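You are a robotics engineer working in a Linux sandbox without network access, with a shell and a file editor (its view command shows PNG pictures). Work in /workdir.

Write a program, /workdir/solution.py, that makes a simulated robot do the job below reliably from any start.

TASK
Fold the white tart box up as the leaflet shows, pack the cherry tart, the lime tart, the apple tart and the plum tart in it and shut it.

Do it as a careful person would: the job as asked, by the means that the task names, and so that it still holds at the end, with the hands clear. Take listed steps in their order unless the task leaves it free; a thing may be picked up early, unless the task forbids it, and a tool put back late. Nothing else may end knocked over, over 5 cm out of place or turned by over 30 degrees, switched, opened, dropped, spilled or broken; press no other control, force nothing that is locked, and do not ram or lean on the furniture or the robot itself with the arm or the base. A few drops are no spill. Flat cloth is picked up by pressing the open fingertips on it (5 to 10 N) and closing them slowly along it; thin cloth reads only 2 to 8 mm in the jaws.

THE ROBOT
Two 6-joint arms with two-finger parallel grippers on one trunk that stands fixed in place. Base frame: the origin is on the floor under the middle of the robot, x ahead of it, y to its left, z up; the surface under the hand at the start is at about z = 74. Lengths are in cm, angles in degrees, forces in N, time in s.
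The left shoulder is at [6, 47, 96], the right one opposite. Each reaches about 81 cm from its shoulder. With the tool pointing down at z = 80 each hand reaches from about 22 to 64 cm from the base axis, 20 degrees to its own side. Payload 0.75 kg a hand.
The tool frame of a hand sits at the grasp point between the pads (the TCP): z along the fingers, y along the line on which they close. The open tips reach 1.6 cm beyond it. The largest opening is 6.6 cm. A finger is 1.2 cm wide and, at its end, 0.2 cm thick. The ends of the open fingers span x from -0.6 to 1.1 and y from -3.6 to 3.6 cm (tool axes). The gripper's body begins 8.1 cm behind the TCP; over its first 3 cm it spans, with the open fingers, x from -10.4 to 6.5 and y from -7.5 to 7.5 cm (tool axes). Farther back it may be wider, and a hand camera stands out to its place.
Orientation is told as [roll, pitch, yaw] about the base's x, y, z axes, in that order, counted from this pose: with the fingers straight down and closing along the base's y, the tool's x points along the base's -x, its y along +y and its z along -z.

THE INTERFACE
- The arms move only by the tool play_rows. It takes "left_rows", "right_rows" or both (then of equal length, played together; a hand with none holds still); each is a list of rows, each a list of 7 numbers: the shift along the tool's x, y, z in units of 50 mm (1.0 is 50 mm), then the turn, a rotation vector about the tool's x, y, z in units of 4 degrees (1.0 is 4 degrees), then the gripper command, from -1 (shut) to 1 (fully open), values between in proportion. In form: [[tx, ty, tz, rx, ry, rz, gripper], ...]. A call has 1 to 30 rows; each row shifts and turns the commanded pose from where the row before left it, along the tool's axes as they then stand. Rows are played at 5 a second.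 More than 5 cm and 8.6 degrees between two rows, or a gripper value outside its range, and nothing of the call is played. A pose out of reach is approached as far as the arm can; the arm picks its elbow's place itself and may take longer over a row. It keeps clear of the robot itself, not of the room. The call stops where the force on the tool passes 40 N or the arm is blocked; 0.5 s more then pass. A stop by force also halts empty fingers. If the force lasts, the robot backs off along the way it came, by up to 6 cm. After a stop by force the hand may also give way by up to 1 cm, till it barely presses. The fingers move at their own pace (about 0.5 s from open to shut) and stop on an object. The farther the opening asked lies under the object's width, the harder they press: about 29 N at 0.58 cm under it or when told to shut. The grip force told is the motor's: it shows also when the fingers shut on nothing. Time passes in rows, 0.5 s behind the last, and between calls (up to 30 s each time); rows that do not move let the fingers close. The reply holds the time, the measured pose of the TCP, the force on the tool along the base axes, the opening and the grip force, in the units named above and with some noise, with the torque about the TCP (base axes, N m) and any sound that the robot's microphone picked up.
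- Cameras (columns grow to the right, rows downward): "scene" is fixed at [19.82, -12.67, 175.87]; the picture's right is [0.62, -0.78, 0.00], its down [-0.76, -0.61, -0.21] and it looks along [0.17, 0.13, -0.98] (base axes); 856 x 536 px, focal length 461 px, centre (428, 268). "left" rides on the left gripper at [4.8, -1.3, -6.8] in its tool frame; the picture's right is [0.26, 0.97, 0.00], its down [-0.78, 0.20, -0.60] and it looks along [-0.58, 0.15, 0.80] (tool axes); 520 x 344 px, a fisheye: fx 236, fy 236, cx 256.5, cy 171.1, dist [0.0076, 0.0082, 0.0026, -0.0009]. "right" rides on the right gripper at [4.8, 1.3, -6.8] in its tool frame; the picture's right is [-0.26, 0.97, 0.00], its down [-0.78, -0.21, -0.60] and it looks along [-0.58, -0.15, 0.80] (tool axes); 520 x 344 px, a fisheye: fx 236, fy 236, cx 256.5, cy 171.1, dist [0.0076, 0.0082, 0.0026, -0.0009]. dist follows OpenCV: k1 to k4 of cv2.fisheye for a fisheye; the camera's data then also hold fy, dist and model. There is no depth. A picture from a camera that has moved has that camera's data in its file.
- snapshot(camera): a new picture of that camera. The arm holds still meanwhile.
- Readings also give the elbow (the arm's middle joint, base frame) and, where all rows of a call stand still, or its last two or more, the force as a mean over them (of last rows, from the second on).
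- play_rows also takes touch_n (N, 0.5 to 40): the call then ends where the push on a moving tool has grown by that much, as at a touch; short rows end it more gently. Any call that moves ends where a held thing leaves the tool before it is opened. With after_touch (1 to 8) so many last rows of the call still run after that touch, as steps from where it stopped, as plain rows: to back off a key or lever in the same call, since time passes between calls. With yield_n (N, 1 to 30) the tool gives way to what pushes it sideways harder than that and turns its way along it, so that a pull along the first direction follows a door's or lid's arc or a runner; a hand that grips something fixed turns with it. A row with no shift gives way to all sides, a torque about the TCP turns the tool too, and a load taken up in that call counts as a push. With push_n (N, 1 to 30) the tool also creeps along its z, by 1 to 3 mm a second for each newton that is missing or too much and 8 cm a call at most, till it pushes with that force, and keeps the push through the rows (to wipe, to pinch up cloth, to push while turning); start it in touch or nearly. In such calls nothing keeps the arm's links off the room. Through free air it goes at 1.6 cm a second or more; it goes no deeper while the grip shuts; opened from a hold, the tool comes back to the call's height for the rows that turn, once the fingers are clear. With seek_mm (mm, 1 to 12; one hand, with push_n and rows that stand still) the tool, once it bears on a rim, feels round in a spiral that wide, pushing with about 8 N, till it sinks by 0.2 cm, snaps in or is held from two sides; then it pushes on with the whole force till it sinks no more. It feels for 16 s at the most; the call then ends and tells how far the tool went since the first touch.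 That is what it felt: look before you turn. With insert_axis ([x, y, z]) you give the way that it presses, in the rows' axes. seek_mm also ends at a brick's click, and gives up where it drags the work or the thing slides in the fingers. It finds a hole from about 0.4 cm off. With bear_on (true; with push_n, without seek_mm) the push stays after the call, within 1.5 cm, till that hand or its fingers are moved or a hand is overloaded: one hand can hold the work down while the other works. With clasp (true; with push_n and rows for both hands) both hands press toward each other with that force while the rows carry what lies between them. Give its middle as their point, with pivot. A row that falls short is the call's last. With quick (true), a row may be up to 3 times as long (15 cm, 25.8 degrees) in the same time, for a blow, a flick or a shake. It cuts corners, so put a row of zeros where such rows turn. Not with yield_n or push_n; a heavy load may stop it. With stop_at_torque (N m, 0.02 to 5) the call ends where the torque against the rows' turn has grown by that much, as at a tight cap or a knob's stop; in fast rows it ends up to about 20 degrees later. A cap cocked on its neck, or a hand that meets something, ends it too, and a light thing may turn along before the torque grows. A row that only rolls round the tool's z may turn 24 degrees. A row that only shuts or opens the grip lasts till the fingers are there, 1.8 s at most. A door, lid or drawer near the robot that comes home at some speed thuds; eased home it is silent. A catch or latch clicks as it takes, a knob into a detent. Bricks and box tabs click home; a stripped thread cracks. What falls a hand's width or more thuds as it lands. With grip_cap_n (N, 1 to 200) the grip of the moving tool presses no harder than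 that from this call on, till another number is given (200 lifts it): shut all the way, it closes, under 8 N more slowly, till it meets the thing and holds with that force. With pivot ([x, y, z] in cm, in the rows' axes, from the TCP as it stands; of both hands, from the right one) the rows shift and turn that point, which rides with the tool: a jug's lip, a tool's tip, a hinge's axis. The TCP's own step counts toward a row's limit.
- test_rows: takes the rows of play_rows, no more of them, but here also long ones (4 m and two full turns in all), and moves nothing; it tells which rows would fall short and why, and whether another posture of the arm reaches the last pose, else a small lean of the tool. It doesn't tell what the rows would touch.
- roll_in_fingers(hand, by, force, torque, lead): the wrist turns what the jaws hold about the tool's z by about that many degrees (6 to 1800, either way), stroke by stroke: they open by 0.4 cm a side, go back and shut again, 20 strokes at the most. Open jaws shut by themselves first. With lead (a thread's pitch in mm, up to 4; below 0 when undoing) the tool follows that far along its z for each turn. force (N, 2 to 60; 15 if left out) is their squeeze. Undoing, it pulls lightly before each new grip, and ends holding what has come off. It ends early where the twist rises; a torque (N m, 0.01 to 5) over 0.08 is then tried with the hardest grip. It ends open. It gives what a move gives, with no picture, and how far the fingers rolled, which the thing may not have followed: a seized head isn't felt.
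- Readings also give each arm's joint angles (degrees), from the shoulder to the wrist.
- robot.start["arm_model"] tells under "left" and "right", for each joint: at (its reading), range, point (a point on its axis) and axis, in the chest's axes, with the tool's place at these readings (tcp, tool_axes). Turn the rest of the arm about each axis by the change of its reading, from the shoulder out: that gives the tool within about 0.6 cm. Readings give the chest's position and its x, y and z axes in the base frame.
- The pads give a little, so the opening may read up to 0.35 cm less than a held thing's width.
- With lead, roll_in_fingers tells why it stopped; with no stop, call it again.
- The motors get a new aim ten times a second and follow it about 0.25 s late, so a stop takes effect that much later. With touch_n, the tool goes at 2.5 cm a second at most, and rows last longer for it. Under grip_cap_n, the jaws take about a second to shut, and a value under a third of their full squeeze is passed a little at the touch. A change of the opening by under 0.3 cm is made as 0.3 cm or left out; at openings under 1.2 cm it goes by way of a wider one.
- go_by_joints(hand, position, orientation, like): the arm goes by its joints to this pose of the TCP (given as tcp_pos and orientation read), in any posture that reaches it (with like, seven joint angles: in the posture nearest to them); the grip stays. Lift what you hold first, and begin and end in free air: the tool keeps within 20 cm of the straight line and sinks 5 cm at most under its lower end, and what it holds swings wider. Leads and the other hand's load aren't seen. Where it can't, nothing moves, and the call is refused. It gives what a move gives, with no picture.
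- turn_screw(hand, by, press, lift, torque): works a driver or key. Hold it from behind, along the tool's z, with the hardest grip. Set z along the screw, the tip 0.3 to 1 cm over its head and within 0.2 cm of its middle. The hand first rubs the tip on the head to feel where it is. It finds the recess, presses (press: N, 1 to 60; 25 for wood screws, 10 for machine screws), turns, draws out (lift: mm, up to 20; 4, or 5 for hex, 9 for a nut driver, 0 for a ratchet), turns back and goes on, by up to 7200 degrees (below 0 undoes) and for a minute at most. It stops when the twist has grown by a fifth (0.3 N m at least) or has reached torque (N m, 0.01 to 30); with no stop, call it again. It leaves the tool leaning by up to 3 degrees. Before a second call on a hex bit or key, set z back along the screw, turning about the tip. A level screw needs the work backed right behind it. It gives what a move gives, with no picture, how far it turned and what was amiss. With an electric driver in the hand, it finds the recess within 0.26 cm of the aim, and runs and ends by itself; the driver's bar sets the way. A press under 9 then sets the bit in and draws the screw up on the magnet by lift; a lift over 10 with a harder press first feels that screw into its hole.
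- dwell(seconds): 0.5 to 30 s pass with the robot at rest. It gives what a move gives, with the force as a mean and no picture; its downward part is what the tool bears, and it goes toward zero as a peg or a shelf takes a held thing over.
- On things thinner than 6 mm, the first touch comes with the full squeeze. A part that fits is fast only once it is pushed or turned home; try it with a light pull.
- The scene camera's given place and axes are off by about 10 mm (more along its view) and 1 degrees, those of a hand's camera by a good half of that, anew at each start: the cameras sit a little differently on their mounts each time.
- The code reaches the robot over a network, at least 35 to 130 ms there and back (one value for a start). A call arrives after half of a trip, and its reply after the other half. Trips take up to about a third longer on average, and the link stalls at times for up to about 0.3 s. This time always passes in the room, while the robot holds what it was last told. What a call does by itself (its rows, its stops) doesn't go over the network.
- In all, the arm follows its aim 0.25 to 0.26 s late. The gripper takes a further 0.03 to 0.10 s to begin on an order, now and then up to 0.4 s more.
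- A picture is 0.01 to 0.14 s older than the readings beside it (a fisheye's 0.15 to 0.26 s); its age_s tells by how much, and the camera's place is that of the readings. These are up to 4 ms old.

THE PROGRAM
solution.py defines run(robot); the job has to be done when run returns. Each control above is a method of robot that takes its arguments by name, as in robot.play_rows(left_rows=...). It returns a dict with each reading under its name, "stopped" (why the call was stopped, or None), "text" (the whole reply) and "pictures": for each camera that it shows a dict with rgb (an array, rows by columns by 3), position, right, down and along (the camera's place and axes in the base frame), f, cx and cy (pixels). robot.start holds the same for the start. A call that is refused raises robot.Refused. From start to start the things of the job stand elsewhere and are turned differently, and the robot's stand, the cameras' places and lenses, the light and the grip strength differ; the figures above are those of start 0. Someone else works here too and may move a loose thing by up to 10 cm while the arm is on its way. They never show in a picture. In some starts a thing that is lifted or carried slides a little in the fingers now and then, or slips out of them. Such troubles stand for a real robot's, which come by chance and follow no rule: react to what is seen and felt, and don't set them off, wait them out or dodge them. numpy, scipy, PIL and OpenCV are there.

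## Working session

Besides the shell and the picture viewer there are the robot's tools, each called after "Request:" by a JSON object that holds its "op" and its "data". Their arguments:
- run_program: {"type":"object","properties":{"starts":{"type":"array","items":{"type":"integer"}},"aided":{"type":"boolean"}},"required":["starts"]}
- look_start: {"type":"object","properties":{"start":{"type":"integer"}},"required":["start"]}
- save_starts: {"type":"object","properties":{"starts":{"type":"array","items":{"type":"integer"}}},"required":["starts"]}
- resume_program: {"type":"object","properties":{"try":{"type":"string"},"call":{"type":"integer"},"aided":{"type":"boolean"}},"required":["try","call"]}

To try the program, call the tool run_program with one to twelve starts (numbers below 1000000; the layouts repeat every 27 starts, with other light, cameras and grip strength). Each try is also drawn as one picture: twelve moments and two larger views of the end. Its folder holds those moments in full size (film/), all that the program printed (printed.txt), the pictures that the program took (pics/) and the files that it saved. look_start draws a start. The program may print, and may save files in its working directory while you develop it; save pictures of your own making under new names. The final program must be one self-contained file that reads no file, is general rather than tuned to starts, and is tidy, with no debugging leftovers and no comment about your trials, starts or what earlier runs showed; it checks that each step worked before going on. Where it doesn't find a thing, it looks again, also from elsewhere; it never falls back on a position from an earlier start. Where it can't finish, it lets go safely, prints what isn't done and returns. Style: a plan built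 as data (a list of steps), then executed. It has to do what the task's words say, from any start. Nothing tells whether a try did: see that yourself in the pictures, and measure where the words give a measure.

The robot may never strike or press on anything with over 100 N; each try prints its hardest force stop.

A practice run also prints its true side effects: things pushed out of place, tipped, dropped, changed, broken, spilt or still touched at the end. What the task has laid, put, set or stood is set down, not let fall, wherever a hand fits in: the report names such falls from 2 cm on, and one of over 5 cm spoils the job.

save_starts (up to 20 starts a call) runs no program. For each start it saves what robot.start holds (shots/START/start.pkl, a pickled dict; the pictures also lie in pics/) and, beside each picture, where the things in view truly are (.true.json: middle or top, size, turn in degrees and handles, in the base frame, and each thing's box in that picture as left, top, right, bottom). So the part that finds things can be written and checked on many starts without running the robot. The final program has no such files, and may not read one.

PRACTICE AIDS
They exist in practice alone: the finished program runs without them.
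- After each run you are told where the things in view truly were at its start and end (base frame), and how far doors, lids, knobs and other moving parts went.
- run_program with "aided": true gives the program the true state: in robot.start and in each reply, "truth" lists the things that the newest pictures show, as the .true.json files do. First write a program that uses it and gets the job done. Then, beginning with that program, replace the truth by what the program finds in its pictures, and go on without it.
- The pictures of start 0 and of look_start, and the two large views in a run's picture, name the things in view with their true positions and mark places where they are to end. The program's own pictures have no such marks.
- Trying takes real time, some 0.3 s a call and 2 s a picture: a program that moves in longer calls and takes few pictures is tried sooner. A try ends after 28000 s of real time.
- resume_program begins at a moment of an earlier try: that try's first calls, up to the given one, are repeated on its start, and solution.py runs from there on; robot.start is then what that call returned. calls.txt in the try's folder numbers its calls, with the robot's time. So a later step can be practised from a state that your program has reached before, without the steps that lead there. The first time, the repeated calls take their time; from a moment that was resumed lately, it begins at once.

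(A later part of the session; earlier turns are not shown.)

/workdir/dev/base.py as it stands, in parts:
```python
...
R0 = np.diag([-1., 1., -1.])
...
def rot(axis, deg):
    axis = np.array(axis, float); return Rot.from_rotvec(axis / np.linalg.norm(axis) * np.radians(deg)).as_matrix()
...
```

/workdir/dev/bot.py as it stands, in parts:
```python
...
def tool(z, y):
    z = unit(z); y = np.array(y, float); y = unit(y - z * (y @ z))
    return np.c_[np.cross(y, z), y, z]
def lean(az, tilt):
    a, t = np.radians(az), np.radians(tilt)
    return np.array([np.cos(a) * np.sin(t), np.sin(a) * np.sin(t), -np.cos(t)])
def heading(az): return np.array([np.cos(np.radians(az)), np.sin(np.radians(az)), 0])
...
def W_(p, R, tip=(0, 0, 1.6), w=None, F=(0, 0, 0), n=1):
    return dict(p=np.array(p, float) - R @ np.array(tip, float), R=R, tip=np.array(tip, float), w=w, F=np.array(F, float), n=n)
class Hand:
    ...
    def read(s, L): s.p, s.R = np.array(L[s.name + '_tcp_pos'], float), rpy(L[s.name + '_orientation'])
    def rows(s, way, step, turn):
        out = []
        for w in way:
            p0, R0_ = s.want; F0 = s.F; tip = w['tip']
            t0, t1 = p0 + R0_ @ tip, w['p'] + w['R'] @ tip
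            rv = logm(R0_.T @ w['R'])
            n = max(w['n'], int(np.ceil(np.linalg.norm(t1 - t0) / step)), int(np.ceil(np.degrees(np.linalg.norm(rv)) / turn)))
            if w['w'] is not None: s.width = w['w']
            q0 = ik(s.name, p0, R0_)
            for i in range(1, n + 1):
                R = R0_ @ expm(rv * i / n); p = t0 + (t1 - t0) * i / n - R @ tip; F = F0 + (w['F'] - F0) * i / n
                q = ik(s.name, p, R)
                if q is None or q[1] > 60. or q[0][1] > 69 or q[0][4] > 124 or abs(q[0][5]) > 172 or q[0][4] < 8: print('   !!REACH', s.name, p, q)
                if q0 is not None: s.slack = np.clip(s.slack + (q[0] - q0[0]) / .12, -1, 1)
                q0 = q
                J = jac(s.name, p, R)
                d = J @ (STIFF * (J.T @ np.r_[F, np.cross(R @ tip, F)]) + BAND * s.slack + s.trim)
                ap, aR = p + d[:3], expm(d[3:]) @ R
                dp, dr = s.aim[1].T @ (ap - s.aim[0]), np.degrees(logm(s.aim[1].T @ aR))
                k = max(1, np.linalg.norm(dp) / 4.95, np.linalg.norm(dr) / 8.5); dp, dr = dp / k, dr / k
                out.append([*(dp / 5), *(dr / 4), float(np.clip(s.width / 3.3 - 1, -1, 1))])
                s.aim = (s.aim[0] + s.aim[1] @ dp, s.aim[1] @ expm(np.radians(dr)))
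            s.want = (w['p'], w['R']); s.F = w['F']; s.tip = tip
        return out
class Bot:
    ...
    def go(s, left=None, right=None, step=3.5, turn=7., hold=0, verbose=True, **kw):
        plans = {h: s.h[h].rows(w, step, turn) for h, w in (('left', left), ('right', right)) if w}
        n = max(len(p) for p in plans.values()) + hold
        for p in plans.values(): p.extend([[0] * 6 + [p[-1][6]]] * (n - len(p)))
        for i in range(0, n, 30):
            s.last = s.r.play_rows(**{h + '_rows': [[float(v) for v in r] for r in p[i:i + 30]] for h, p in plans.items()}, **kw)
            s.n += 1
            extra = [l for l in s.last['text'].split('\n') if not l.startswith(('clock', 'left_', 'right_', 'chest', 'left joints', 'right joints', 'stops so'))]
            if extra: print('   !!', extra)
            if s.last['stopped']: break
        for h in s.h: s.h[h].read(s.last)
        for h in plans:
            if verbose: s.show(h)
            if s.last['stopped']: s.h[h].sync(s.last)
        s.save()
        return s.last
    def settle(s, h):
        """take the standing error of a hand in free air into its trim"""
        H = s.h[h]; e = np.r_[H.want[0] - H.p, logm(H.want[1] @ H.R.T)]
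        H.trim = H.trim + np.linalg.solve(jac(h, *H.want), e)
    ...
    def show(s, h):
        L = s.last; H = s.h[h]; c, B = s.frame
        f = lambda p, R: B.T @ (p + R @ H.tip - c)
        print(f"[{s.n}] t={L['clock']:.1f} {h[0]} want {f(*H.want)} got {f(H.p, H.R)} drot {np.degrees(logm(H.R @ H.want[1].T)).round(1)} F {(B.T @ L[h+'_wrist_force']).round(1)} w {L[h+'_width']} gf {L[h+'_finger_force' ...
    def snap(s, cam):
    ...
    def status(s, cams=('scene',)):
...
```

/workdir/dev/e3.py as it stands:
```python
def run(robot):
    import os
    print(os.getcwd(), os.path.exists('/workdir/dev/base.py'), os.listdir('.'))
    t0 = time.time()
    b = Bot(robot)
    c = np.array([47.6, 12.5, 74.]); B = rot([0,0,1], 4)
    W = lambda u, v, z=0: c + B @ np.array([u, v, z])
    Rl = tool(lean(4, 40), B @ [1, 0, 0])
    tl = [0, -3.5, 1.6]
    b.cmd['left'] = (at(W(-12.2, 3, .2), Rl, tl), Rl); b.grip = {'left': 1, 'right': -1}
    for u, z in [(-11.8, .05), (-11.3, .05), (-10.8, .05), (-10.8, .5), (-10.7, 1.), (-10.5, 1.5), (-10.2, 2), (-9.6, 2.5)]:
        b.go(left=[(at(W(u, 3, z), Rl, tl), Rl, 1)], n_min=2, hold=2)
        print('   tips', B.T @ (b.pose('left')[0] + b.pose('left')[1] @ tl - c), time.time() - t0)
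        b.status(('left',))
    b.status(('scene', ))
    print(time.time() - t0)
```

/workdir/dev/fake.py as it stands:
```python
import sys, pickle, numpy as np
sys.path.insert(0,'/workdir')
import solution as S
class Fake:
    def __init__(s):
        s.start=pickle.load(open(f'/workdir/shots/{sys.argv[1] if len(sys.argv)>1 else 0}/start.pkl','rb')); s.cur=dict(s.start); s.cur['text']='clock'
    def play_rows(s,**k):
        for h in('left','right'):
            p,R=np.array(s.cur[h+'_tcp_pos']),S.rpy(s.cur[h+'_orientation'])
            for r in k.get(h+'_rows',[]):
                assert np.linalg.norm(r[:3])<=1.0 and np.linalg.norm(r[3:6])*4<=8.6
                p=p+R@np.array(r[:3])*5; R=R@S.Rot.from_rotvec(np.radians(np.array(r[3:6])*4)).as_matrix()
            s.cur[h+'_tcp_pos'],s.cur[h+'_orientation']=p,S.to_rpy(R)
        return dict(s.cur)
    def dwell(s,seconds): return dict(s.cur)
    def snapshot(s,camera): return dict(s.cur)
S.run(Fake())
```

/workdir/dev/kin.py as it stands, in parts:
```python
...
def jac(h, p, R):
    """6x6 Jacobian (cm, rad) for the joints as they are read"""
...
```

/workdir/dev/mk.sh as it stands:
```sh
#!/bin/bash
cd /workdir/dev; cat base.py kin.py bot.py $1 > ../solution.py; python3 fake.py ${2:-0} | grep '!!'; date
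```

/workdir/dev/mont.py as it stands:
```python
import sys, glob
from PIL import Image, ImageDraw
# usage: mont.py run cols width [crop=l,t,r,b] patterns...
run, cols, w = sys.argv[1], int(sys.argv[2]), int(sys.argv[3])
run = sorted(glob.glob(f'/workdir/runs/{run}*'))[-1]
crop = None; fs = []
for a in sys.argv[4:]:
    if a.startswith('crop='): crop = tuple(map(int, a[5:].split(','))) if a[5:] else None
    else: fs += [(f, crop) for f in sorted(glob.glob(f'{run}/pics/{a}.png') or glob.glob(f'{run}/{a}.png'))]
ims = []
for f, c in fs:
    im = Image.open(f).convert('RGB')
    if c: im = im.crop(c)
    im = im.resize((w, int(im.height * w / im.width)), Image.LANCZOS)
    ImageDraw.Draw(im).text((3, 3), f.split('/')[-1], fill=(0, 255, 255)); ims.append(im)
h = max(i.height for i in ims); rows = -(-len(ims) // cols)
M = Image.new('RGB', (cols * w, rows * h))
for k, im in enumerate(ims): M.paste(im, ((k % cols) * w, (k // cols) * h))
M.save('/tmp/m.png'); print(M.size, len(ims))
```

```bash
cd /workdir/dev; cat > shape.py <<'E'
def spheres(p, R, w):
    S = []
    for s in (-1, 1):
        for z, t, r in ((1.2, .2, .5), (0, .4, .7), (-1.5, .7, .9), (-3, 1., 1.2), (-5, 1.4, 1.6), (-7, 1.7, 1.9)):
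            S.append([.25, s * (w / 2 + t), z, r])
    S += [[0, y, -9.5, 1.9] for y in (-6, -4, -2, 0, 2, 4, 6)]
    S += [[0, 0, z, 3.6] for z in (-12, -15, -18, -21)]
    S += [[-8, 0, -9.8, 2.8], [-5, 0, -11.5, 2.], [4.8, 0, -8, 2.2], [4.5, 0, -10, 2.2]]
    S = np.array(S)
    return p + S[:, :3] @ R.T, S[:, 3]
def gap(a, b):
    (P, r), (Q, q) = spheres(*a), spheres(*b)
    D = np.linalg.norm(P[:, None] - Q[None], axis=2) - r[:, None] - q[None]
    i, j = np.unravel_index(D.argmin(), D.shape)
    return D.min(), i, j
def floor_gap(a):
    P, r = spheres(*a); k = [i for i in range(len(r)) if i not in (0, 1, 2, 6, 7, 8)]
    return (P[k, 2] - r[k]).min() - 74
E
python3 - <<'E'
s=open('/workdir/dev/bot.py').read()
s=s.replace("        out = []\n        for w in way:","        out = []; s.path = []\n        for w in way:")
s=s.replace("                J = jac(s.name, p, R)\n","                J = jac(s.name, p, R); s.path.append((p, R, s.width))\n")
s=s.replace("        for p in plans.values(): p.extend(","""        P = {h: s.h[h].path if h in plans else [(*s.h[h].want, s.h[h].width)] for h in s.h}
        g = min((gap(P['left'][min(i, len(P['left']) - 1)], P['right'][min(i, len(P['right']) - 1)]) + (i,) for i in range(n)))
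        if g[0] < 1.5: print('   !!GAP', s.n + 1, g)
        for h in plans:
            f = min(floor_gap(a) for a in P[h])
            if f < .7: print('   !!FLOOR', s.n + 1, h, f)
        for p in plans.values(): p.extend(""")
open('/workdir/dev/bot.py','w').write(s)
E
sed -i 's/cat base.py kin.py bot.py/cat base.py kin.py shape.py bot.py/' mk.sh
cat > e12.py <<'E'
import os
def run(robot):
    try: k = int(os.getcwd().split('start')[-1]) // 27 % 4
    except Exception: k = 0
    tilt, pre = [(45, 10), (25, 10), (45, 16), (10, 13)][k]
    print('variant', tilt, pre)
    b = Bot(robot)
    c = np.array([46.2, .7, 74.]); B = rot([0,0,1], -1); b.frame = (c, B)
    W = lambda u, v, z=0: c + B @ np.array([u, v, z])
    Rr = tool(lean(95, 35), heading(95)); tr = [0, 0, 1.6]
    Rl = tool(lean(-1, tilt), B @ [1, 0, 0]); tl = [0, -3.3, 1.6]; w = 6.6
    L = lambda u, z, F=(0, 0, 0), n=1: W_(W(u, 0, z), Rl, tl, w, B @ F, n)
    b.go(right=[W_(W(5, -8, 22), Rr, tr, 0), W_(W(5, 0, 5), Rr, tr, 0)], left=[L(-16, 22, n=16), L(-15, 4)], hold=1)
    b.settle('left'); b.settle('right')
    b.go(right=[W_(W(5, 0, 1.3), Rr, tr, 0, n=2), W_(W(5, 0, 1.), Rr, tr, F=[0, 0, -18], n=2)], left=[L(-14.5, .3, n=2), L(-14.5, .1, [0, 0, -2], n=2)], hold=1)
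    b.go(left=[L(-13.1, .1, [2, 0, -2], n=3), L(-13.1, .1, [pre, 0, -2], n=3)], hold=1); b.status(('left',))
    def arc(a, f=pre, n=2):
        ca, sa = np.cos(np.radians(a)), np.sin(np.radians(a))
        return L(-7.95 - 5.15 * ca, .1 + 5.15 * sa, (f * ca + 1.5 * sa, 0, -f * sa + 1.5 * ca), n)
    b.go(left=[arc(0), arc(10)], hold=1); b.status(('left',))
    b.go(left=[arc(20), arc(30)], hold=1); b.status(('left',))
    b.go(left=[arc(40, 6), arc(50, 3), L(-8.5, 3, n=4)], hold=1); b.status(('left',))
    b.go(left=[L(-15, 3, n=4)], hold=2); b.status(('left',))
    b.go(left=[L(-8.5, 3, n=4), L(-6, 3, n=3)], hold=1); b.status(('left',))
    b.go(left=[L(-15, 3, n=4)], hold=2); b.status(('left',))
E
./mk.sh e12.py 19
```

```text
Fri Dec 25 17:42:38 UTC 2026
```

Request:
{"op": "run_program", "data": {"starts": [19,46,73,100], "aided": true}}

```text
start 19: the program ran to its end; ended at 21 s after 16 calls; force stops 1, the hardest at 40 N; side effects: none; picture: runs/016_start19/film.png
truly, at the start (base frame, cm): white tart box middle [46.2, 0.7, 74.1], turned 179.0 degrees; cherry tart middle [32.0, 30.9, 74.9], turned 63.0 degrees; white tart box inside top [46.2, 0.5, 74.3], turned 179.0 degrees; lime tart middle [30.0, -32.7, 74.9], turned 111.0 degrees; apple tart middle [50.0, 27.5, 74.9], turned 12.0 degrees; plum tart middle [62.6, -31.4, 74.9], turned 45.0 degrees; white tart box right back ear middle [35.3, -9.8, 74.1], turned to 0.0 degrees (shut 90.0, open 0.0); white tart box right front ear middle [35.7, 11.7, 74.1], turned to -0.0 degrees (shut 90.0, open 0.0); white tart box right lid wing middle [36.1, -20.4, 74.1], turned to 0.0 degrees (shut 90.0, open 0.0); white tart box back wall middle [46.0, -10.0, 74.1], turned to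 -0.0 degrees (shut 90.0, open 0.0); white tart box right side middle [35.5, 0.9, 74.1], turned to -0.0 degrees (shut 90.0, open 0.0); white tart box lid middle [45.7, -20.2, 74.1], turned to 0.0 degrees (shut 90.0, open 0.0); white tart box inner wall middle [46.6, 17.1, 74.1], turned to 0.0 degrees (shut 90.0, open 0.0); white tart box wall top middle [46.5, 14.3, 74.1], turned to -0.0 degrees (shut 90.0, open 0.0); white tart box front wall middle [46.4, 11.4, 74.1], turned to -0.0 degrees (shut 90.0, open 0.0); white tart box lid flap middle [45.5, -30.0, 74.1], turned to 0.0 degrees (shut 90.0, open 0.0)
truly, at the end (base frame, cm): white tart box middle [49.6, 0.8, 74.2], turned 173.0 degrees; cherry tart middle [32.0, 30.9, 74.9], turned 63.0 degrees; white tart box inside top [49.6, 0.6, 74.3], turned 173.0 degrees; lime tart middle [30.0, -32.7, 74.9], turned 111.0 degrees; apple tart middle [50.0, 27.5, 74.9], turned 12.0 degrees; plum tart middle [62.6, -31.4, 74.9], turned 45.0 degrees; white tart box right side middle [38.9, 2.1, 74.2], turned to -0.0 degrees (shut 90.0, open 0.0); white tart box left side middle [60.2, -0.6, 74.2], turned to 0.1 degrees (shut 90.0, open 0.0); white tart box back wall middle [48.2, -9.9, 74.2], turned to -0.0 degrees (shut 90.0, open 0.0); white tart box front wall middle [50.9, 11.4, 74.2], turned to 0.0 degrees (shut 90.0, open 0.0); white tart box left back ear middle [58.8, -11.2, 74.2], turned to 0.1 degrees (shut 90.0, open 0.0); white tart box right back ear middle [37.6, -8.5, 74.2], turned to 0.1 degrees (shut 90.0, open 0.0); white tart box right front ear middle [40.3, 12.8, 74.2], turned to 0.2 degrees (shut 90.0, open 0.0); white tart box left front ear middle [61.5, 10.1, 74.2], turned to 0.4 degrees (shut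 90.0, open 0.0); white tart box wall top middle [51.3, 14.3, 74.2], turned to 0.0 degrees (shut 90.0, open 0.0); white tart box inner wall middle [51.6, 17.1, 74.2], turned to 0.0 degrees (shut 90.0, open 0.0)
truly, parts that move: white tart box right back ear turns from 90 (shut) to 0 (open) degrees: 0 at the start, 0 to 0.1 on the way, 0.1 at the end; white tart box right front ear turns from 90 (shut) to 0 (open) degrees: -0 at the start, -0 to 0.2 on the way, 0.2 at the end; white tart box right lid wing turns from 90 (shut) to 0 (open) degrees: 0 at the start, 0 to 0 on the way, 0 at the end; white tart box back wall turns from 90 (shut) to 0 (open) degrees: -0 at the start, -0 to -0 on the way, -0 at the end; white tart box right side turns from 90 (shut) to 0 (open) degrees: -0 at the start, -0 to -0 on the way, -0 at the end; white tart box lid turns from 90 (shut) to 0 (open) degrees: 0 at the start, 0 to 0 on the way, 0 at the end; white tart box inner wall turns from 90 (shut) to 0 (open) degrees: 0 at the start, 0 to 0 on the way, 0 at the end; white tart box wall top turns from 90 (shut) to 0 (open) degrees: -0 at the start, -0 to -0 on the way, 0 at the end
variant 45 10
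[1] t=5.2 l want [-15.   0.   4.] got [-14.97   0.04   4.14] drot [ 0.3 -0.1 -0.1] F [-0.8 -2.3  2.3] w 6.6 gf 0.0
[1] t=5.2 r want [ 5. -0.  5.] got [5.23 0.18 4.88] drot [-0.   0.5 -0. ] F [-7.8 -7.1  2.5] w 0.0 gf 22.6
[2] t=6.8 l want [-14.5   0.    0.1] got [-14.72   0.22   0.52] drot [ 0.8 -0.3  0.2] F [-11.3  18.1  20.4] w 6.51 gf 0.0
[2] t=6.8 r want [ 5. -0.  1.] got [ 4.77 -0.57  0.08] drot [-2.1 -0.4  1.1] F [-7.8 -8.9 21.7] w 0.0 gf 22.9
   !! ['stopped in row 4 (left hand): the force on the tool passed its limit at 40 N (the readings are from after the stop); the commanded pose is now the measured one']
[3] t=8.2 l want [-13.1  -0.    0.1] got [-14.53  -0.1    0.59] drot [ 1.5 -0.5 -1.1] F [ 1.4 -6.4  1.3] w 6.57 gf 0.1
   [4] TRUTH ([46.2, 0.7, 74.1], 179.0, 0) {}
[5] t=9.9 l want [-13.02   0.     0.99] got [-9.42  1.91  0.96] drot [ 0.6 -1.9  2.8] F [ 1.1 -4.4 -3.5] w 6.6 gf 0.1
   [6] TRUTH ([49.6, 0.8, 74.2], 173.0, 0) {'left front ear': 0.4}
[7] t=11.7 l want [-12.41   0.     2.67] got [-9.38  2.06  2.07] drot [ 1.  -1.2  2.9] F [ 0.6 -2.9 -4.2] w 6.6 gf 0.1
   [8] TRUTH ([49.6, 0.8, 74.2], 173.0, 0) {'left front ear': 0.4}
[9] t=14.2 l want [-8.5  0.   3. ] got [-8.79  0.17  2.69] drot [-0.1  0.1  0.3] F [-2.4  7.5  2.3] w 6.6 gf 0.1
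   [10] TRUTH ([49.6, 0.8, 74.2], 173.0, 0) {'left front ear': 0.4}
[11] t=16.1 l want [-15.   0.   3.] got [-15.15   0.15   2.45] drot [0.3 0.2 0.1] F [ 1.4 -7.3 -3.1] w 6.6 gf 0.0
   [12] TRUTH ([49.6, 0.8, 74.2], 173.0, 0) {'left front ear': 0.4}
[13] t=18.5 l want [-6.  0.  3.] got [-6.4   0.12  2.49] drot [0.  0.3 0.5] F [-3.9  6.4  2.4] w 6.6 gf 0.2
   [14] TRUTH ([49.6, 0.8, 74.2], 173.0, 0) {'left front ear': 0.4}
[15] t=20.4 l want [-15.   0.   3.] got [-15.21   0.2    2.66] drot [0.4 0.6 0.3] F [ 1.6 -8.1 -4.5] w 6.6 gf 0.1
   [16] TRUTH ([49.6, 0.8, 74.2], 173.0, 0) {'left front ear': 0.4}

start 46: the program ran to its end; ended at 21 s after 16 calls; force stops 0; side effects: tart box is still touched; picture: runs/016_start46/film.png
truly, at the start (base frame, cm): white tart box middle [46.2, 0.7, 74.1], turned 179.0 degrees; cherry tart middle [32.0, 30.9, 74.9], turned 63.0 degrees; white tart box inside top [46.2, 0.5, 74.3], turned 179.0 degrees; lime tart middle [30.0, -32.7, 74.9], turned 111.0 degrees; apple tart middle [50.0, 27.5, 74.9], turned 12.0 degrees; plum tart middle [62.6, -31.4, 74.9], turned 45.0 degrees; white tart box right front ear middle [35.7, 11.7, 74.1], turned to -0.0 degrees (shut 90.0, open 0.0); white tart box right side middle [35.5, 0.9, 74.1], turned to -0.0 degrees (shut 90.0, open 0.0); white tart box wall top middle [46.5, 14.3, 74.1], turned to -0.0 degrees (shut 90.0, open 0.0); white tart box front wall middle [46.4, 11.4, 74.1], turned to -0.0 degrees (shut 90.0, open 0.0); white tart box inner wall middle [46.6, 17.1, 74.1], turned to 0.0 degrees (shut 90.0, open 0.0); white tart box right lid wing middle [36.1, -20.4, 74.1], turned to 0.0 degrees (shut 90.0, open 0.0); white tart box right back ear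 middle [35.3, -9.8, 74.1], turned to 0.0 degrees (shut 90.0, open 0.0); white tart box lid middle [45.7, -20.2, 74.1], turned to 0.0 degrees (shut 90.0, open 0.0); white tart box back wall middle [46.0, -10.0, 74.1], turned to -0.0 degrees (shut 90.0, open 0.0); white tart box lid flap middle [45.5, -30.0, 74.1], turned to 0.0 degrees (shut 90.0, open 0.0)
truly, at the end (base frame, cm): white tart box middle [47.3, 0.6, 74.1], turned 177.0 degrees; cherry tart middle [32.0, 30.9, 74.9], turned 63.0 degrees; white tart box inside top [47.3, 0.5, 74.3], turned 177.0 degrees; lime tart middle [30.0, -32.7, 74.9], turned 111.0 degrees; apple tart middle [50.0, 27.5, 74.9], turned 12.0 degrees; plum tart middle [62.6, -31.4, 74.9], turned 45.0 degrees; white tart box right side middle [36.6, 1.2, 74.1], turned to 0.0 degrees (shut 90.0, open 0.0); white tart box left side middle [58.0, 0.1, 74.2], turned to 0.4 degrees (shut 90.0, open 0.0); white tart box back wall middle [46.8, -10.1, 74.1], turned to 0.1 degrees (shut 90.0, open 0.0); white tart box right front ear middle [37.2, 11.9, 74.2], turned to 0.2 degrees (shut 90.0, open 0.0); white tart box left back ear middle [57.4, -10.6, 74.2], turned to 0.3 degrees (shut 90.0, open 0.0); white tart box right back ear middle [36.1, -9.5, 74.2], turned to 0.3 degrees (shut 90.0, open 0.0); white tart box front wall middle [47.8, 11.4, 74.2], turned to 0.5 degrees (shut 90.0, open 0.0); white tart box left front ear middle [58.5, 10.8, 74.2], turned to 0.3 degrees (shut 90.0, open 0.0); white tart box wall top middle [48.0, 14.2, 74.2], turned to -0.0 degrees (shut 90.0, open 0.0); white tart box inner wall middle [48.1, 17.1, 74.2], turned to -0.0 degrees (shut 90.0, open 0.0)
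truly, parts that move: white tart box right front ear turns from 90 (shut) to 0 (open) degrees: -0 at the start, -0 to 0.2 on the way, 0.2 at the end; white tart box right side turns from 90 (shut) to 0 (open) degrees: -0 at the start, -0 to 1 on the way, 0 at the end; white tart box wall top turns from 90 (shut) to 0 (open) degrees: -0 at the start, -0 to -0 on the way, -0 at the end; white tart box front wall turns from 90 (shut) to 0 (open) degrees: -0 at the start, -0 to 0.5 on the way, 0.5 at the end; white tart box inner wall turns from 90 (shut) to 0 (open) degrees: 0 at the start, 0 to 0 on the way, -0 at the end; white tart box right lid wing turns from 90 (shut) to 0 (open) degrees: 0 at the start, 0 to 0 on the way, 0 at the end; white tart box right back ear turns from 90 (shut) to 0 (open) degrees: 0 at the start, 0 to 0.3 on the way, 0.3 at the end; white tart box lid turns from 90 (shut) to 0 (open) degrees: 0 at the start, 0 to 0 on the way, 0 at the end
variant 25 10
[1] t=5.2 l want [-15.   0.   4.] got [-14.96   0.07   4.02] drot [ 0.3 -0.1 -0. ] F [-0.3 -1.3  1.5] w 6.59 gf 0.1
[1] t=5.2 r want [ 5. -0.  5.] got [ 4.89 -0.01  4.73] drot [-0.3  0.2  0.6] F [-7.9 -7.   2.8] w 0.0 gf 25.8
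[2] t=6.8 l want [-14.5   0.    0.1] got [-14.57   0.14   0.3 ] drot [ 0.5 -0.   0.1] F [-5.6  7.9 11.2] w 6.59 gf 0.0
[2] t=6.8 r want [ 5. -0.  1.] got [ 4.81 -0.37  0.04] drot [-1.8  0.2  0.7] F [-0.9 -3.  22.3] w 0.0 gf 25.6
[3] t=8.9 l want [-13.1  -0.    0.1] got [-13.11  -0.27   0.29] drot [ 0.6 -0.8 -1.5] F [-16.2   7.7   8.7] w 6.59 gf 0.5
   [4] TRUTH ([46.5, 0.7, 74.1], 179.0, 0) {}
[5] t=10.6 l want [-13.02   0.     0.99] got [-12.46  -0.13   0.41] drot [ 0.9 -1.2 -1.5] F [-10.1  -2.   -5.1] w 6.59 gf 0.3
   [6] TRUTH ([47.2, 0.6, 74.1], 178.0, 0) {'right side': 1.0, 'left side': 0.4, 'front wall': 0.4}
[7] t=12.3 l want [-12.41   0.     2.67] got [-8.41  2.44  2.01] drot [ 1.5 -1.4  2.7] F [-0.1  0.3 -3.4] w 6.59 gf 0.0
   [8] TRUTH ([47.3, 0.7, 74.1], 177.0, 0) {'left side': 0.4, 'front wall': 0.5}
[9] t=14.9 l want [-8.5  0.   3. ] got [-8.6  -0.01  2.74] drot [0.2 0.2 0. ] F [-4.   7.5  1.5] w 6.59 gf 0.0
   [10] TRUTH ([47.3, 0.6, 74.1], 177.0, 0) {'left side': 0.4, 'front wall': 0.5}
[11] t=16.8 l want [-15.   0.   3.] got [-15.03   0.1    2.29] drot [ 0.4 -0.  -0. ] F [ 3.2 -8.4 -3.4] w 6.59 gf 0.1
   [12] TRUTH ([47.3, 0.6, 74.1], 177.0, 0) {'left side': 0.4, 'front wall': 0.5}
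[13] t=19.2 l want [-6.  0.  3.] got [-6.11  0.02  2.82] drot [0.2 0.3 0.1] F [-4.8  7.6  1.4] w 6.59 gf 0.0
   [14] TRUTH ([47.3, 0.6, 74.1], 177.0, 0) {'left side': 0.4, 'front wall': 0.5}
[15] t=21.1 l want [-15.   0.   3.] got [-15.13   0.01   2.45] drot [ 0.5  0.2 -0.3] F [ 3.2 -8.  -3.8] w 6.59 gf 0.1
   [16] TRUTH ([47.3, 0.6, 74.1], 177.0, 0) {'left side': 0.4, 'front wall': 0.5}

start 73: the program ran to its end; ended at 21 s after 16 calls; force stops 0; side effects: tart box is still touched; picture: runs/016_start73/film.png
truly, at the start (base frame, cm): white tart box middle [46.2, 0.7, 74.1], turned 179.0 degrees; cherry tart middle [32.0, 30.9, 74.9], turned 63.0 degrees; white tart box inside top [46.2, 0.5, 74.3], turned 179.0 degrees; lime tart middle [30.0, -32.7, 74.9], turned 111.0 degrees; apple tart middle [50.0, 27.5, 74.9], turned 12.0 degrees; plum tart middle [62.6, -31.4, 74.9], turned 45.0 degrees; white tart box right front ear middle [35.7, 11.7, 74.1], turned to -0.0 degrees (shut 90.0, open 0.0); white tart box right side middle [35.5, 0.9, 74.1], turned to -0.0 degrees (shut 90.0, open 0.0); white tart box front wall middle [46.4, 11.4, 74.1], turned to -0.0 degrees (shut 90.0, open 0.0); white tart box wall top middle [46.5, 14.3, 74.1], turned to -0.0 degrees (shut 90.0, open 0.0); white tart box inner wall middle [46.6, 17.1, 74.1], turned to 0.0 degrees (shut 90.0, open 0.0); white tart box right back ear middle [35.3, -9.8, 74.1], turned to 0.0 degrees (shut 90.0, open 0.0); white tart box left front ear middle [57.1, 11.2, 74.1], turned to -0.0 degrees (shut 90.0, open 0.0); white tart box right lid wing middle [36.1, -20.4, 74.1], turned to 0.0 degrees (shut 90.0, open 0.0); white tart box back wall middle [46.0, -10.0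, 74.1], turned to -0.0 degrees (shut 90.0, open 0.0); white tart box left side middle [56.9, 0.4, 74.1], turned to -0.0 degrees (shut 90.0, open 0.0)
truly, at the end (base frame, cm): white tart box middle [48.9, 0.3, 74.1], turned 173.0 degrees; cherry tart middle [32.0, 30.9, 74.9], turned 63.0 degrees; white tart box inside top [48.9, 0.1, 74.3], turned 173.0 degrees; lime tart middle [30.0, -32.7, 74.9], turned 111.0 degrees; apple tart middle [50.0, 27.5, 74.9], turned 12.0 degrees; plum tart middle [62.6, -31.4, 74.9], turned 45.0 degrees; white tart box left side middle [59.5, -1.0, 74.2], turned to 0.3 degrees (shut 90.0, open 0.0); white tart box right side middle [38.2, 1.5, 74.2], turned to 0.3 degrees (shut 90.0, open 0.0); white tart box back wall middle [47.7, -10.4, 74.1], turned to 0.1 degrees (shut 90.0, open 0.0); white tart box left back ear middle [58.3, -11.6, 74.2], turned to 0.4 degrees (shut 90.0, open 0.0); white tart box right front ear middle [39.5, 12.2, 74.2], turned to 0.3 degrees (shut 90.0, open 0.0); white tart box front wall middle [50.1, 10.9, 74.2], turned to 0.6 degrees (shut 90.0, open 0.0); white tart box right back ear middle [37.0, -9.1, 74.2], turned to 0.1 degrees (shut 90.0, open 0.0); white tart box left front ear middle [60.7, 9.7, 74.2], turned to 0.3 degrees (shut 90.0, open 0.0); white tart box wall top middle [50.4, 13.8, 74.2], turned to -0.0 degrees (shut 90.0, open 0.0); white tart box inner wall middle [50.8, 16.6, 74.2], turned to -0.0 degrees (shut 90.0, open 0.0)
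truly, parts that move: white tart box right front ear turns from 90 (shut) to 0 (open) degrees: -0 at the start, -0 to 0.3 on the way, 0.3 at the end; white tart box right side turns from 90 (shut) to 0 (open) degrees: -0 at the start, -0 to 0.3 on the way, 0.3 at the end; white tart box front wall turns from 90 (shut) to 0 (open) degrees: -0 at the start, -0 to 0.6 on the way, 0.6 at the end; white tart box wall top turns from 90 (shut) to 0 (open) degrees: -0 at the start, -0 to -0 on the way, -0 at the end; white tart box inner wall turns from 90 (shut) to 0 (open) degrees: 0 at the start, 0 to 0 on the way, -0 at the end; white tart box right back ear turns from 90 (shut) to 0 (open) degrees: 0 at the start, 0 to 0.1 on the way, 0.1 at the end; white tart box left front ear turns from 90 (shut) to 0 (open) degrees: -0 at the start, -0 to 0.3 on the way, 0.3 at the end; white tart box right lid wing turns from 90 (shut) to 0 (open) degrees: 0 at the start, 0 to 0 on the way, 0 at the end
variant 45 16
[1] t=5.2 l want [-15.   0.   4.] got [-14.75   0.03   4.24] drot [-0.  -0.4 -0.1] F [-0.6 -1.6  2.3] w 6.6 gf 0.1
[1] t=5.2 r want [ 5. -0.  5.] got [4.77 0.   4.8 ] drot [ 0.1  0.6 -0. ] F [-8.2 -6.1  2.3] w 0.0 gf 21.2
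[2] t=6.8 l want [-14.5   0.    0.1] got [-14.54   0.03   0.53] drot [ 0.3 -0.2  0.4] F [-6.   9.3 14.2] w 6.51 gf 0.1
[2] t=6.8 r want [ 5. -0.  1.] got [ 4.75 -0.36  0.05] drot [-2.3 -0.2  1.5] F [-10.9 -11.   23.6] w 0.0 gf 21.1
[3] t=8.8 l want [-13.1  -0.    0.1] got [-11.13   0.37   0.6 ] drot [ 1.  -2.   0.5] F [-15.8   7.    6.8] w 6.6 gf 0.1
   [4] TRUTH ([48.8, 0.3, 74.1], 174.0, 0) {'left back ear': 0.4, 'front wall': 0.6}
[5] t=10.5 l want [-13.02   0.     0.99] got [-11.01   0.69   0.58] drot [ 1.8 -1.7  0.4] F [-10.8  -5.8  -3.9] w 6.6 gf 0.2
   [6] TRUTH ([48.8, 0.3, 74.1], 174.0, 0) {'left back ear': 0.4, 'front wall': 0.6}
[7] t=12.2 l want [-12.41   0.     2.67] got [-7.29  3.4   1.86] drot [ 2.3 -1.3  5. ] F [ 0.3  0.8 -3.9] w 6.6 gf 0.0
   [8] TRUTH ([48.9, 0.3, 74.1], 173.0, 0) {'front wall': 0.6, 'left back ear': 0.4}
[9] t=14.7 l want [-8.5  0.   3. ] got [-8.64  0.06  2.67] drot [0.2 0.3 0.2] F [-4.2  7.2  0.6] w 6.6 gf 0.0
   [10] TRUTH ([48.9, 0.3, 74.1], 173.0, 0) {'left back ear': 0.4, 'front wall': 0.6}
[11] t=16.6 l want [-15.   0.   3.] got [-14.95   0.12   2.34] drot [0.7 0.1 0.1] F [ 2.7 -7.  -4.1] w 6.6 gf 0.1
   [12] TRUTH ([48.9, 0.3, 74.1], 173.0, 0) {'left back ear': 0.4, 'front wall': 0.6}
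[13] t=18.9 l want [-6.  0.  3.] got [-6.21  0.12  2.59] drot [0.3 0.4 0.1] F [-3.3  6.4  2.4] w 6.6 gf 0.1
   [14] TRUTH ([48.9, 0.3, 74.1], 173.0, 0) {'left back ear': 0.4, 'front wall': 0.6}
[15] t=20.8 l want [-15.   0.   3.] got [-15.09   0.14   2.45] drot [0.6 0.1 0.1] F [ 1.7 -6.5 -3.7] w 6.6 gf 0.1
   [16] TRUTH ([48.9, 0.3, 74.1], 173.0, 0) {'left back ear': 0.4, 'front wall': 0.6}

start 100: the program ran to its end; ended at 21 s after 16 calls; force stops 0; side effects: tart box is still touched; picture: runs/016_start100/film.png
truly, at the start (base frame, cm): white tart box middle [46.2, 0.7, 74.1], turned 179.0 degrees; cherry tart middle [32.0, 30.9, 74.9], turned 63.0 degrees; white tart box inside top [46.2, 0.5, 74.3], turned 179.0 degrees; lime tart middle [30.0, -32.7, 74.9], turned 111.0 degrees; apple tart middle [50.0, 27.5, 74.9], turned 12.0 degrees; plum tart middle [62.6, -31.4, 74.9], turned 45.0 degrees; white tart box right lid wing middle [36.1, -20.4, 74.1], turned to 0.0 degrees (shut 90.0, open 0.0); white tart box right back ear middle [35.3, -9.8, 74.1], turned to 0.0 degrees (shut 90.0, open 0.0); white tart box right front ear middle [35.7, 11.7, 74.1], turned to -0.0 degrees (shut 90.0, open 0.0); white tart box right side middle [35.5, 0.9, 74.1], turned to -0.0 degrees (shut 90.0, open 0.0); white tart box lid middle [45.7, -20.2, 74.1], turned to 0.0 degrees (shut 90.0, open 0.0); white tart box back wall middle [46.0, -10.0, 74.1], turned to -0.0 degrees (shut 90.0, open 0.0); white tart box front wall middle [46.4, 11.4, 74.1], turned to -0.0 degrees (shut 90.0, open 0.0); white tart box wall top middle [46.5, 14.3, 74.1], turned to -0.0 degrees (shut 90.0, open 0.0); white tart box lid flap middle [45.5, -30.0,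 74.1], turned to 0.0 degrees (shut 90.0, open 0.0); white tart box inner wall middle [46.6, 17.1, 74.1], turned to 0.0 degrees (shut 90.0, open 0.0)
truly, at the end (base frame, cm): white tart box middle [48.3, 0.2, 74.1], turned 173.0 degrees; cherry tart middle [32.0, 30.9, 74.9], turned 63.0 degrees; white tart box inside top [48.3, 0.1, 74.3], turned 173.0 degrees; lime tart middle [30.0, -32.7, 74.9], turned 111.0 degrees; apple tart middle [50.0, 27.5, 74.9], turned 12.0 degrees; plum tart middle [62.6, -31.4, 74.9], turned 45.0 degrees; white tart box right side middle [37.7, 1.6, 74.1], turned to 0.0 degrees (shut 90.0, open 0.0); white tart box left side middle [58.9, -1.1, 74.2], turned to 0.4 degrees (shut 90.0, open 0.0); white tart box back wall middle [47.0, -10.4, 74.1], turned to 0.0 degrees (shut 90.0, open 0.0); white tart box left back ear middle [57.6, -11.7, 74.2], turned to 0.3 degrees (shut 90.0, open 0.0); white tart box right back ear middle [36.4, -9.0, 74.2], turned to 0.3 degrees (shut 90.0, open 0.0); white tart box right front ear middle [39.1, 12.3, 74.2], turned to 0.2 degrees (shut 90.0, open 0.0); white tart box front wall middle [49.7, 10.9, 74.2], turned to 0.5 degrees (shut 90.0, open 0.0); white tart box left front ear middle [60.3, 9.6, 74.2], turned to 0.3 degrees (shut 90.0, open 0.0); white tart box wall top middle [50.0, 13.7, 74.2], turned to -0.1 degrees (shut 90.0, open 0.0); white tart box inner wall middle [50.4, 16.6, 74.2], turned to -0.0 degrees (shut 90.0, open 0.0)
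truly, parts that move: white tart box right lid wing turns from 90 (shut) to 0 (open) degrees: 0 at the start, 0 to 0 on the way, 0 at the end; white tart box right back ear turns from 90 (shut) to 0 (open) degrees: 0 at the start, 0 to 0.3 on the way, 0.3 at the end; white tart box right front ear turns from 90 (shut) to 0 (open) degrees: -0 at the start, -0 to 0.2 on the way, 0.2 at the end; white tart box right side turns from 90 (shut) to 0 (open) degrees: -0 at the start, -0 to 12.5 on the way, 0 at the end; white tart box lid turns from 90 (shut) to 0 (open) degrees: 0 at the start, 0 to 0 on the way, 0 at the end; white tart box back wall turns from 90 (shut) to 0 (open) degrees: -0 at the start, -0 to 0.1 on the way, 0 at the end; white tart box front wall turns from 90 (shut) to 0 (open) degrees: -0 at the start, -0 to 0.5 on the way, 0.5 at the end; white tart box wall top turns from 90 (shut) to 0 (open) degrees: -0 at the start, -0.1 to -0 on the way, -0.1 at the end
variant 10 13
[1] t=5.2 l want [-15.   0.   4.] got [-15.07  -0.05   3.89] drot [ 0.1  0.2 -0.2] F [ 0.5 -0.9  1.5] w 6.59 gf 0.0
[1] t=5.2 r want [ 5. -0.  5.] got [4.82 0.31 4.51] drot [-0.4  0.6  0.1] F [-4.9 -3.2  1.4] w 0.0 gf 25.4
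[2] t=6.8 l want [-14.5   0.    0.1] got [-14.56   0.18  -0.04] drot [0.4 0.1 0.1] F [-4.   5.3  3.5] w 6.59 gf 0.0
[2] t=6.8 r want [ 5. -0.  1.] got [ 4.46 -0.31  0.1 ] drot [-1.7 -0.2  1.6] F [-6.4 -3.6 20. ] w 0.0 gf 26.3
[3] t=8.8 l want [-13.1  -0.    0.1] got [-11.3    0.78   0.  ] drot [ 1.2 -2.1 -0.4] F [-16.    8.1   2.2] w 6.59 gf 0.4
   [4] TRUTH ([48.1, 0.2, 74.1], 174.0, 0) {'left side': 0.4, 'front wall': 0.5}
[5] t=10.6 l want [-13.02   0.     0.99] got [-11.19   0.81   0.2 ] drot [ 1.3 -2.1 -0.6] F [-9.7 -3.  -5.3] w 6.59 gf 0.2
   [6] TRUTH ([48.2, 0.2, 74.1], 174.0, 0) {'right side': 2.2, 'left side': 0.4, 'front wall': 0.5}
[7] t=12.3 l want [-12.41   0.     2.67] got [-10.86   1.16   1.08] drot [ 2.2 -1.4 -0.2] F [-9.  -0.7 -5.4] w 6.59 gf 0.2
   [8] TRUTH ([48.3, 0.2, 74.1], 173.0, 0) {'right side': 12.5, 'left side': 0.4, 'front wall': 0.5}
[9] t=14.8 l want [-8.5  0.   3. ] got [-8.54  0.05  2.94] drot [0.3 0.3 0.2] F [-5.8  9.2  0.8] w 6.59 gf 0.1
   [10] TRUTH ([48.3, 0.2, 74.1], 173.0, 0) {'left side': 0.4, 'front wall': 0.5}
[11] t=16.7 l want [-15.   0.   3.] got [-15.08   0.14   2.61] drot [0.6 0.1 0.1] F [ 5.5 -8.7 -3.5] w 6.59 gf 0.0
   [12] TRUTH ([48.3, 0.2, 74.1], 173.0, 0) {'left side': 0.4, 'front wall': 0.5}
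   !!GAP 13 (np.float64(0.8372831608174813), np.int64(18), np.int64(18), 6)
[13] t=19.0 l want [-6.  0.  3.] got [-6.05 -0.    2.89] drot [-0.1  0.3  0.1] F [-8.5  9.6  0.4] w 6.59 gf 0.0
   [14] TRUTH ([48.3, 0.2, 74.1], 173.0, 0) {'left side': 0.4, 'front wall': 0.5}
[15] t=20.9 l want [-15.   0.   3.] got [-15.21   0.12   2.63] drot [0.8 0.1 0. ] F [ 4.6 -6.3 -2.3] w 6.59 gf 0.1
   [16] TRUTH ([48.3, 0.2, 74.1], 173.0, 0) {'left side': 0.4, 'front wall': 0.5}
```

```bash
cd /workdir/dev; python3 - <<'E'
s=open('/workdir/dev/bot.py').read()
s=s.replace('''w {L[h+'_width']} gf {L[h+'_finger_force']}")''','''T {(B.T @ L[h+'_torque']).round(2)} w {L[h+'_width']} gf {L[h+'_finger_force']}")''')
open('/workdir/dev/bot.py','w').write(s)
s=open('/workdir/dev/base.py').read()
s+='''import builtins, os
def print(*a):
    if 'runs' in os.getcwd() or not os.path.exists('/workdir/dev/fake.py') or os.getcwd() != '/workdir/dev':
        with open('log.txt', 'a') as f: builtins.print(*a, file=f)
    else: builtins.print(*a)
def variant(n):
    try: return int(os.getcwd().split('start')[-1]) // 27 % n
    except Exception: return 0
'''
open('/workdir/dev/base.py','w').write(s)
E
cat > e13.py <<'E'
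def run(robot):
    b = Bot(robot)
    c = np.array([38.8, 4.7, 74.]); B = rot([0,0,1], -14); b.frame = (c, B)
    W = lambda u, v, z=0: c + B @ np.array([u, v, z])
    def R(phi): return B @ rot([0, 1, 0], -phi) @ tool(lean(-90, 15), [1, 0, 0])
    def L(u, z, phi, w, wt=None, F=0, n=1): return W_(W(u, 5, z), R(phi), [-.5, -(wt or w) / 2, 1.6], w, [0, 0, -F], n)
    b.go(right=[W_([35, -25, 99], R0)], left=[L(7.2, 15, 0, 6.6, n=10), L(7.2, 2.5, -1.5, 6.6)], hold=1)
    b.settle('left')
    b.status(('left',))
    for phi in (-1.5, -4.5, 1.5, -7.5):
        b.go(left=[L(7.2, 1.2, phi, 6.6, n=2), L(7.2, .4, phi, 6.6, n=2), L(7.2, .4, phi, 6.6, F=16, n=2)], hold=2)
        r = b.go(left=[L(7.2, .4, phi, 4.9, 5.9, F=16, n=3)], hold=4, grip_cap_n=8); b.status(('left',))
        if r['left_width'] > 5.1: break
        b.go(left=[L(7.2, 2, phi, 4.9, n=2), L(7.2, 2, phi, 6.6, n=2)])
    w = r['left_width']
    for a in (10, 25, 40, 52):
        b.go(left=[L(7.2, .4, a, 4.5, w, F=16)], turn=4, hold=1); b.status(('left',))
    b.go(left=[L(7.2, .4, a, 6.6, w, F=16, n=3)], hold=1); b.status(('left',))
    b.go(left=[L(6.2, 3, a, 6.6, w, F=0, n=3), L(3, 8, 20, 6.6)], hold=1); b.status(('left',))
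E
./mk.sh e13.py 13
```

```text
   !!REACH left [48.98  8.24 77.49] (array([ 43.06,  41.56,  94.01, -27.33,   6.4 , -39.72]), np.float64(45.48120430130219))
   !!REACH left [48.78  8.29 77.6 ] (array([ 43.81,  41.13,  96.82, -89.9 ,   4.82,  22.36]), np.float64(44.48849752657285))
   !!REACH left [48.61  8.33 77.68] (array([  44.42,   40.97,   98.87, -125.54,    7.79,   57.66]), np.float64(43.74275963846163))
   !!REACH left [46.61  8.83 82.18] (array([ 45.16,  32.43, 101.93, -51.07,   6.97, -15.38]), np.float64(42.60996714457122))
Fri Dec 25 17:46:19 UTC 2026
```

```bash
cd /workdir/dev; sed -i 's/lean(-90, 15)/lean(-90, 7)/; s/(10, 25, 40, 52)/(10, 25, 38, 50)/' e13.py; ./mk.sh e13.py 13
```

```text
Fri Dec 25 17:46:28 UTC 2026
```

Request:
{"op": "run_program", "data": {"starts": [13], "aided": true}}

```text
start 13: the program ran to its end; ended at 20 s after 17 calls; force stops 0; side effects: none; picture: runs/017_start13/film.png
truly, at the start (base frame, cm): white tart box middle [38.8, 4.7, 74.1], turned 166.0 degrees; cherry tart middle [36.0, 32.2, 74.9], turned -83.0 degrees; white tart box inside top [38.8, 4.6, 74.3], turned 166.0 degrees; lime tart middle [40.4, -31.6, 74.9], turned 25.0 degrees; apple tart middle [67.8, 19.0, 74.9], turned 132.0 degrees; plum tart middle [50.7, -27.3, 74.9], turned 105.0 degrees; white tart box right front ear middle [31.1, 17.8, 74.1], turned to -0.0 degrees (shut 90.0, open 0.0); white tart box right side middle [28.4, 7.4, 74.1], turned to -0.0 degrees (shut 90.0, open 0.0); white tart box front wall middle [41.5, 15.1, 74.1], turned to -0.0 degrees (shut 90.0, open 0.0); white tart box wall top middle [42.2, 17.9, 74.1], turned to -0.0 degrees (shut 90.0, open 0.0); white tart box inner wall middle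 [42.9, 20.7, 74.1], turned to -0.0 degrees (shut 90.0, open 0.0); white tart box right back ear middle [25.8, -3.0, 74.1], turned to 0.0 degrees (shut 90.0, open 0.0); white tart box lid middle [33.6, -15.6, 74.1], turned to 0.0 degrees (shut 90.0, open 0.0); white tart box back wall middle [36.2, -5.7, 74.1], turned to -0.0 degrees (shut 90.0, open 0.0); white tart box left front ear middle [51.8, 12.5, 74.1], turned to -0.0 degrees (shut 90.0, open 0.0); white tart box right lid wing middle [24.2, -13.5, 74.1], turned to 0.0 degrees (shut 90.0, open 0.0)
truly, at the end (base frame, cm): white tart box middle [35.9, 5.4, 74.2], turned 163.0 degrees; cherry tart middle [36.0, 32.2, 74.9], turned -83.0 degrees; white tart box inside top [35.8, 5.2, 74.3], turned 163.0 degrees; lime tart middle [40.4, -31.6, 74.9], turned 25.0 degrees; apple tart middle [67.8, 19.0, 74.9], turned 132.0 degrees; plum tart middle [50.7, -27.3, 74.9], turned 105.0 degrees; white tart box left front ear middle [49.2, 12.5, 74.2], turned to 0.0 degrees (shut 90.0, open 0.0); white tart box left side middle [46.1, 2.2, 74.2], turned to 0.2 degrees (shut 90.0, open 0.0); white tart box front wall middle [39.0, 15.6, 74.2], turned to 0.0 degrees (shut 90.0, open 0.0); white tart box wall top middle [39.8, 18.4, 74.2], turned to -0.0 degrees (shut 90.0, open 0.0); white tart box inner wall middle [40.7, 21.1, 74.2], turned to -0.1 degrees (shut 90.0, open 0.0); white tart box left back ear middle [43.0, -8.0, 74.2], turned to 1.3 degrees (shut 90.0, open 0.0); white tart box back wall middle [32.7, -4.9, 74.1], turned to 0.0 degrees (shut 90.0, open 0.0); white tart box right front ear middle [28.8, 18.8, 74.2], turned to -0.0 degrees (shut 90.0, open 0.0); white tart box right side middle [25.6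, 8.5, 74.2], turned to 0.3 degrees (shut 90.0, open 0.0); white tart box right back ear middle [22.5, -1.7, 74.2], turned to 0.2 degrees (shut 90.0, open 0.0)
truly, parts that move: white tart box right front ear turns from 90 (shut) to 0 (open) degrees: -0 at the start, -0 to -0 on the way, -0 at the end; white tart box right side turns from 90 (shut) to 0 (open) degrees: -0 at the start, -0 to 0.3 on the way, 0.3 at the end; white tart box front wall turns from 90 (shut) to 0 (open) degrees: -0 at the start, -0 to 0.1 on the way, 0 at the end; white tart box wall top turns from 90 (shut) to 0 (open) degrees: -0 at the start, -0 to -0 on the way, -0 at the end; white tart box inner wall turns from 90 (shut) to 0 (open) degrees: -0 at the start, -0.1 to -0 on the way, -0.1 at the end; white tart box right back ear turns from 90 (shut) to 0 (open) degrees: 0 at the start, 0 to 0.2 on the way, 0.2 at the end; white tart box lid turns from 90 (shut) to 0 (open) degrees: 0 at the start, 0 to 0 on the way, 0 at the end; white tart box back wall turns from 90 (shut) to 0 (open) degrees: -0 at the start, -0 to -0 on the way, 0 at the end
```

```bash
cd /workdir; cat $(ls -d runs/*|tail -1)/log.txt
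```

```text
[1] t=4.6 l want [7.2 5.  2.5] got [7.08 4.84 2.35] drot [-0.1  0.4 -0.2] F [ 1.4 -0.9  2.2] T [0.08 0.07 0.09] w 6.59 gf 0.1
[1] t=4.6 r want [  3.5  -29.74  25.  ] got [  3.45 -29.78  25.01] drot [ 0.1  0.4 -0.1] F [3.1 4.3 1.2] T [-0.06  0.   -0.05] w 6.59 gf 0.1
   [2] TRUTH ([38.8, 4.7, 74.1], 166.0, 0) {}
[3] t=6.9 l want [7.2 5.  0.4] got [7.1  5.05 0.54] drot [ 0.9  0.2 -0.2] F [-10.1   2.7  25. ] T [0.18 0.87 0.05] w 6.59 gf 0.2
[4] t=9.0 l want [7.2 5.  0.4] got [6.93 5.04 0.53] drot [ 1.2 -0.1 -0.7] F [-3.5  1.  18.3] T [0.23 0.41 0.  ] w 5.33 gf 4.3
   [5] TRUTH ([38.9, 4.7, 74.2], 166.0, 0) {}
[6] t=10.4 l want [7.2 5.  0.4] got [6.98 5.19 0.31] drot [ 1.  -0.  -0.3] F [ 2.9 -1.3 16.7] T [ 0.21  0.44 -0.03] w 4.46 gf 0.1
   [7] TRUTH ([39.0, 4.7, 74.1], 165.0, 0) {}
[8] t=12.1 l want [7.2 5.  0.4] got [7.02 5.57 0.08] drot [ 0.8  0.5 -0. ] F [ 6.2 -1.7 13.8] T [0.17 0.23 0.  ] w 4.39 gf 0.1
   [9] TRUTH ([39.0, 4.7, 74.1], 165.0, 0) {}
[10] t=13.8 l want [7.2 5.  0.4] got [ 7.26  5.98 -0.  ] drot [0.6 0.8 0.9] F [ 8.9 -2.8  8.2] T [ 0.14 -0.03  0.04] w 4.32 gf 0.0
   [11] TRUTH ([38.9, 4.7, 74.1], 165.0, 0) {}
[12] t=15.3 l want [7.2 5.  0.4] got [7.46 6.18 0.01] drot [0.1 1.3 1.6] F [ 3.4  1.4 17.9] T [0.1  0.12 0.11] w 4.28 gf 0.0
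   [13] TRUTH ([38.9, 4.7, 74.1], 165.0, 0) {}
[14] t=16.9 l want [7.2 5.  0.4] got [7.98 6.17 0.77] drot [ 0.2 -0.1  1.2] F [ 4.4  2.2 21.8] T [0.15 0.14 0.  ] w 6.3 gf 0.0
   [15] TRUTH ([38.8, 4.7, 74.1], 165.0, 0) {}
[16] t=19.4 l want [3. 5. 8.] got [2.84 5.1  7.99] drot [-0.   0.   0.1] F [-7.2  3.9  0.5] T [-0.06 -0.06  0.02] w 6.59 gf 0.0
   [17] TRUTH ([35.9, 5.4, 74.2], 163.0, 0) {'left back ear': 1.3}
```

```bash
cd /workdir; ls runs/017_start13/pics | grep png | tr '\n' ' '; python3 dev/mont.py 017 3 520 '00[1-9]_left' '01[0-3]_left' | tail -1
```

```text
000_left.png 000_right.png 000_scene.png 002_left.png 006_left.png 008_left.png 011_left.png 013_left.png 015_left.png 017_left.png 020_left.png (1560, 688) 5
```

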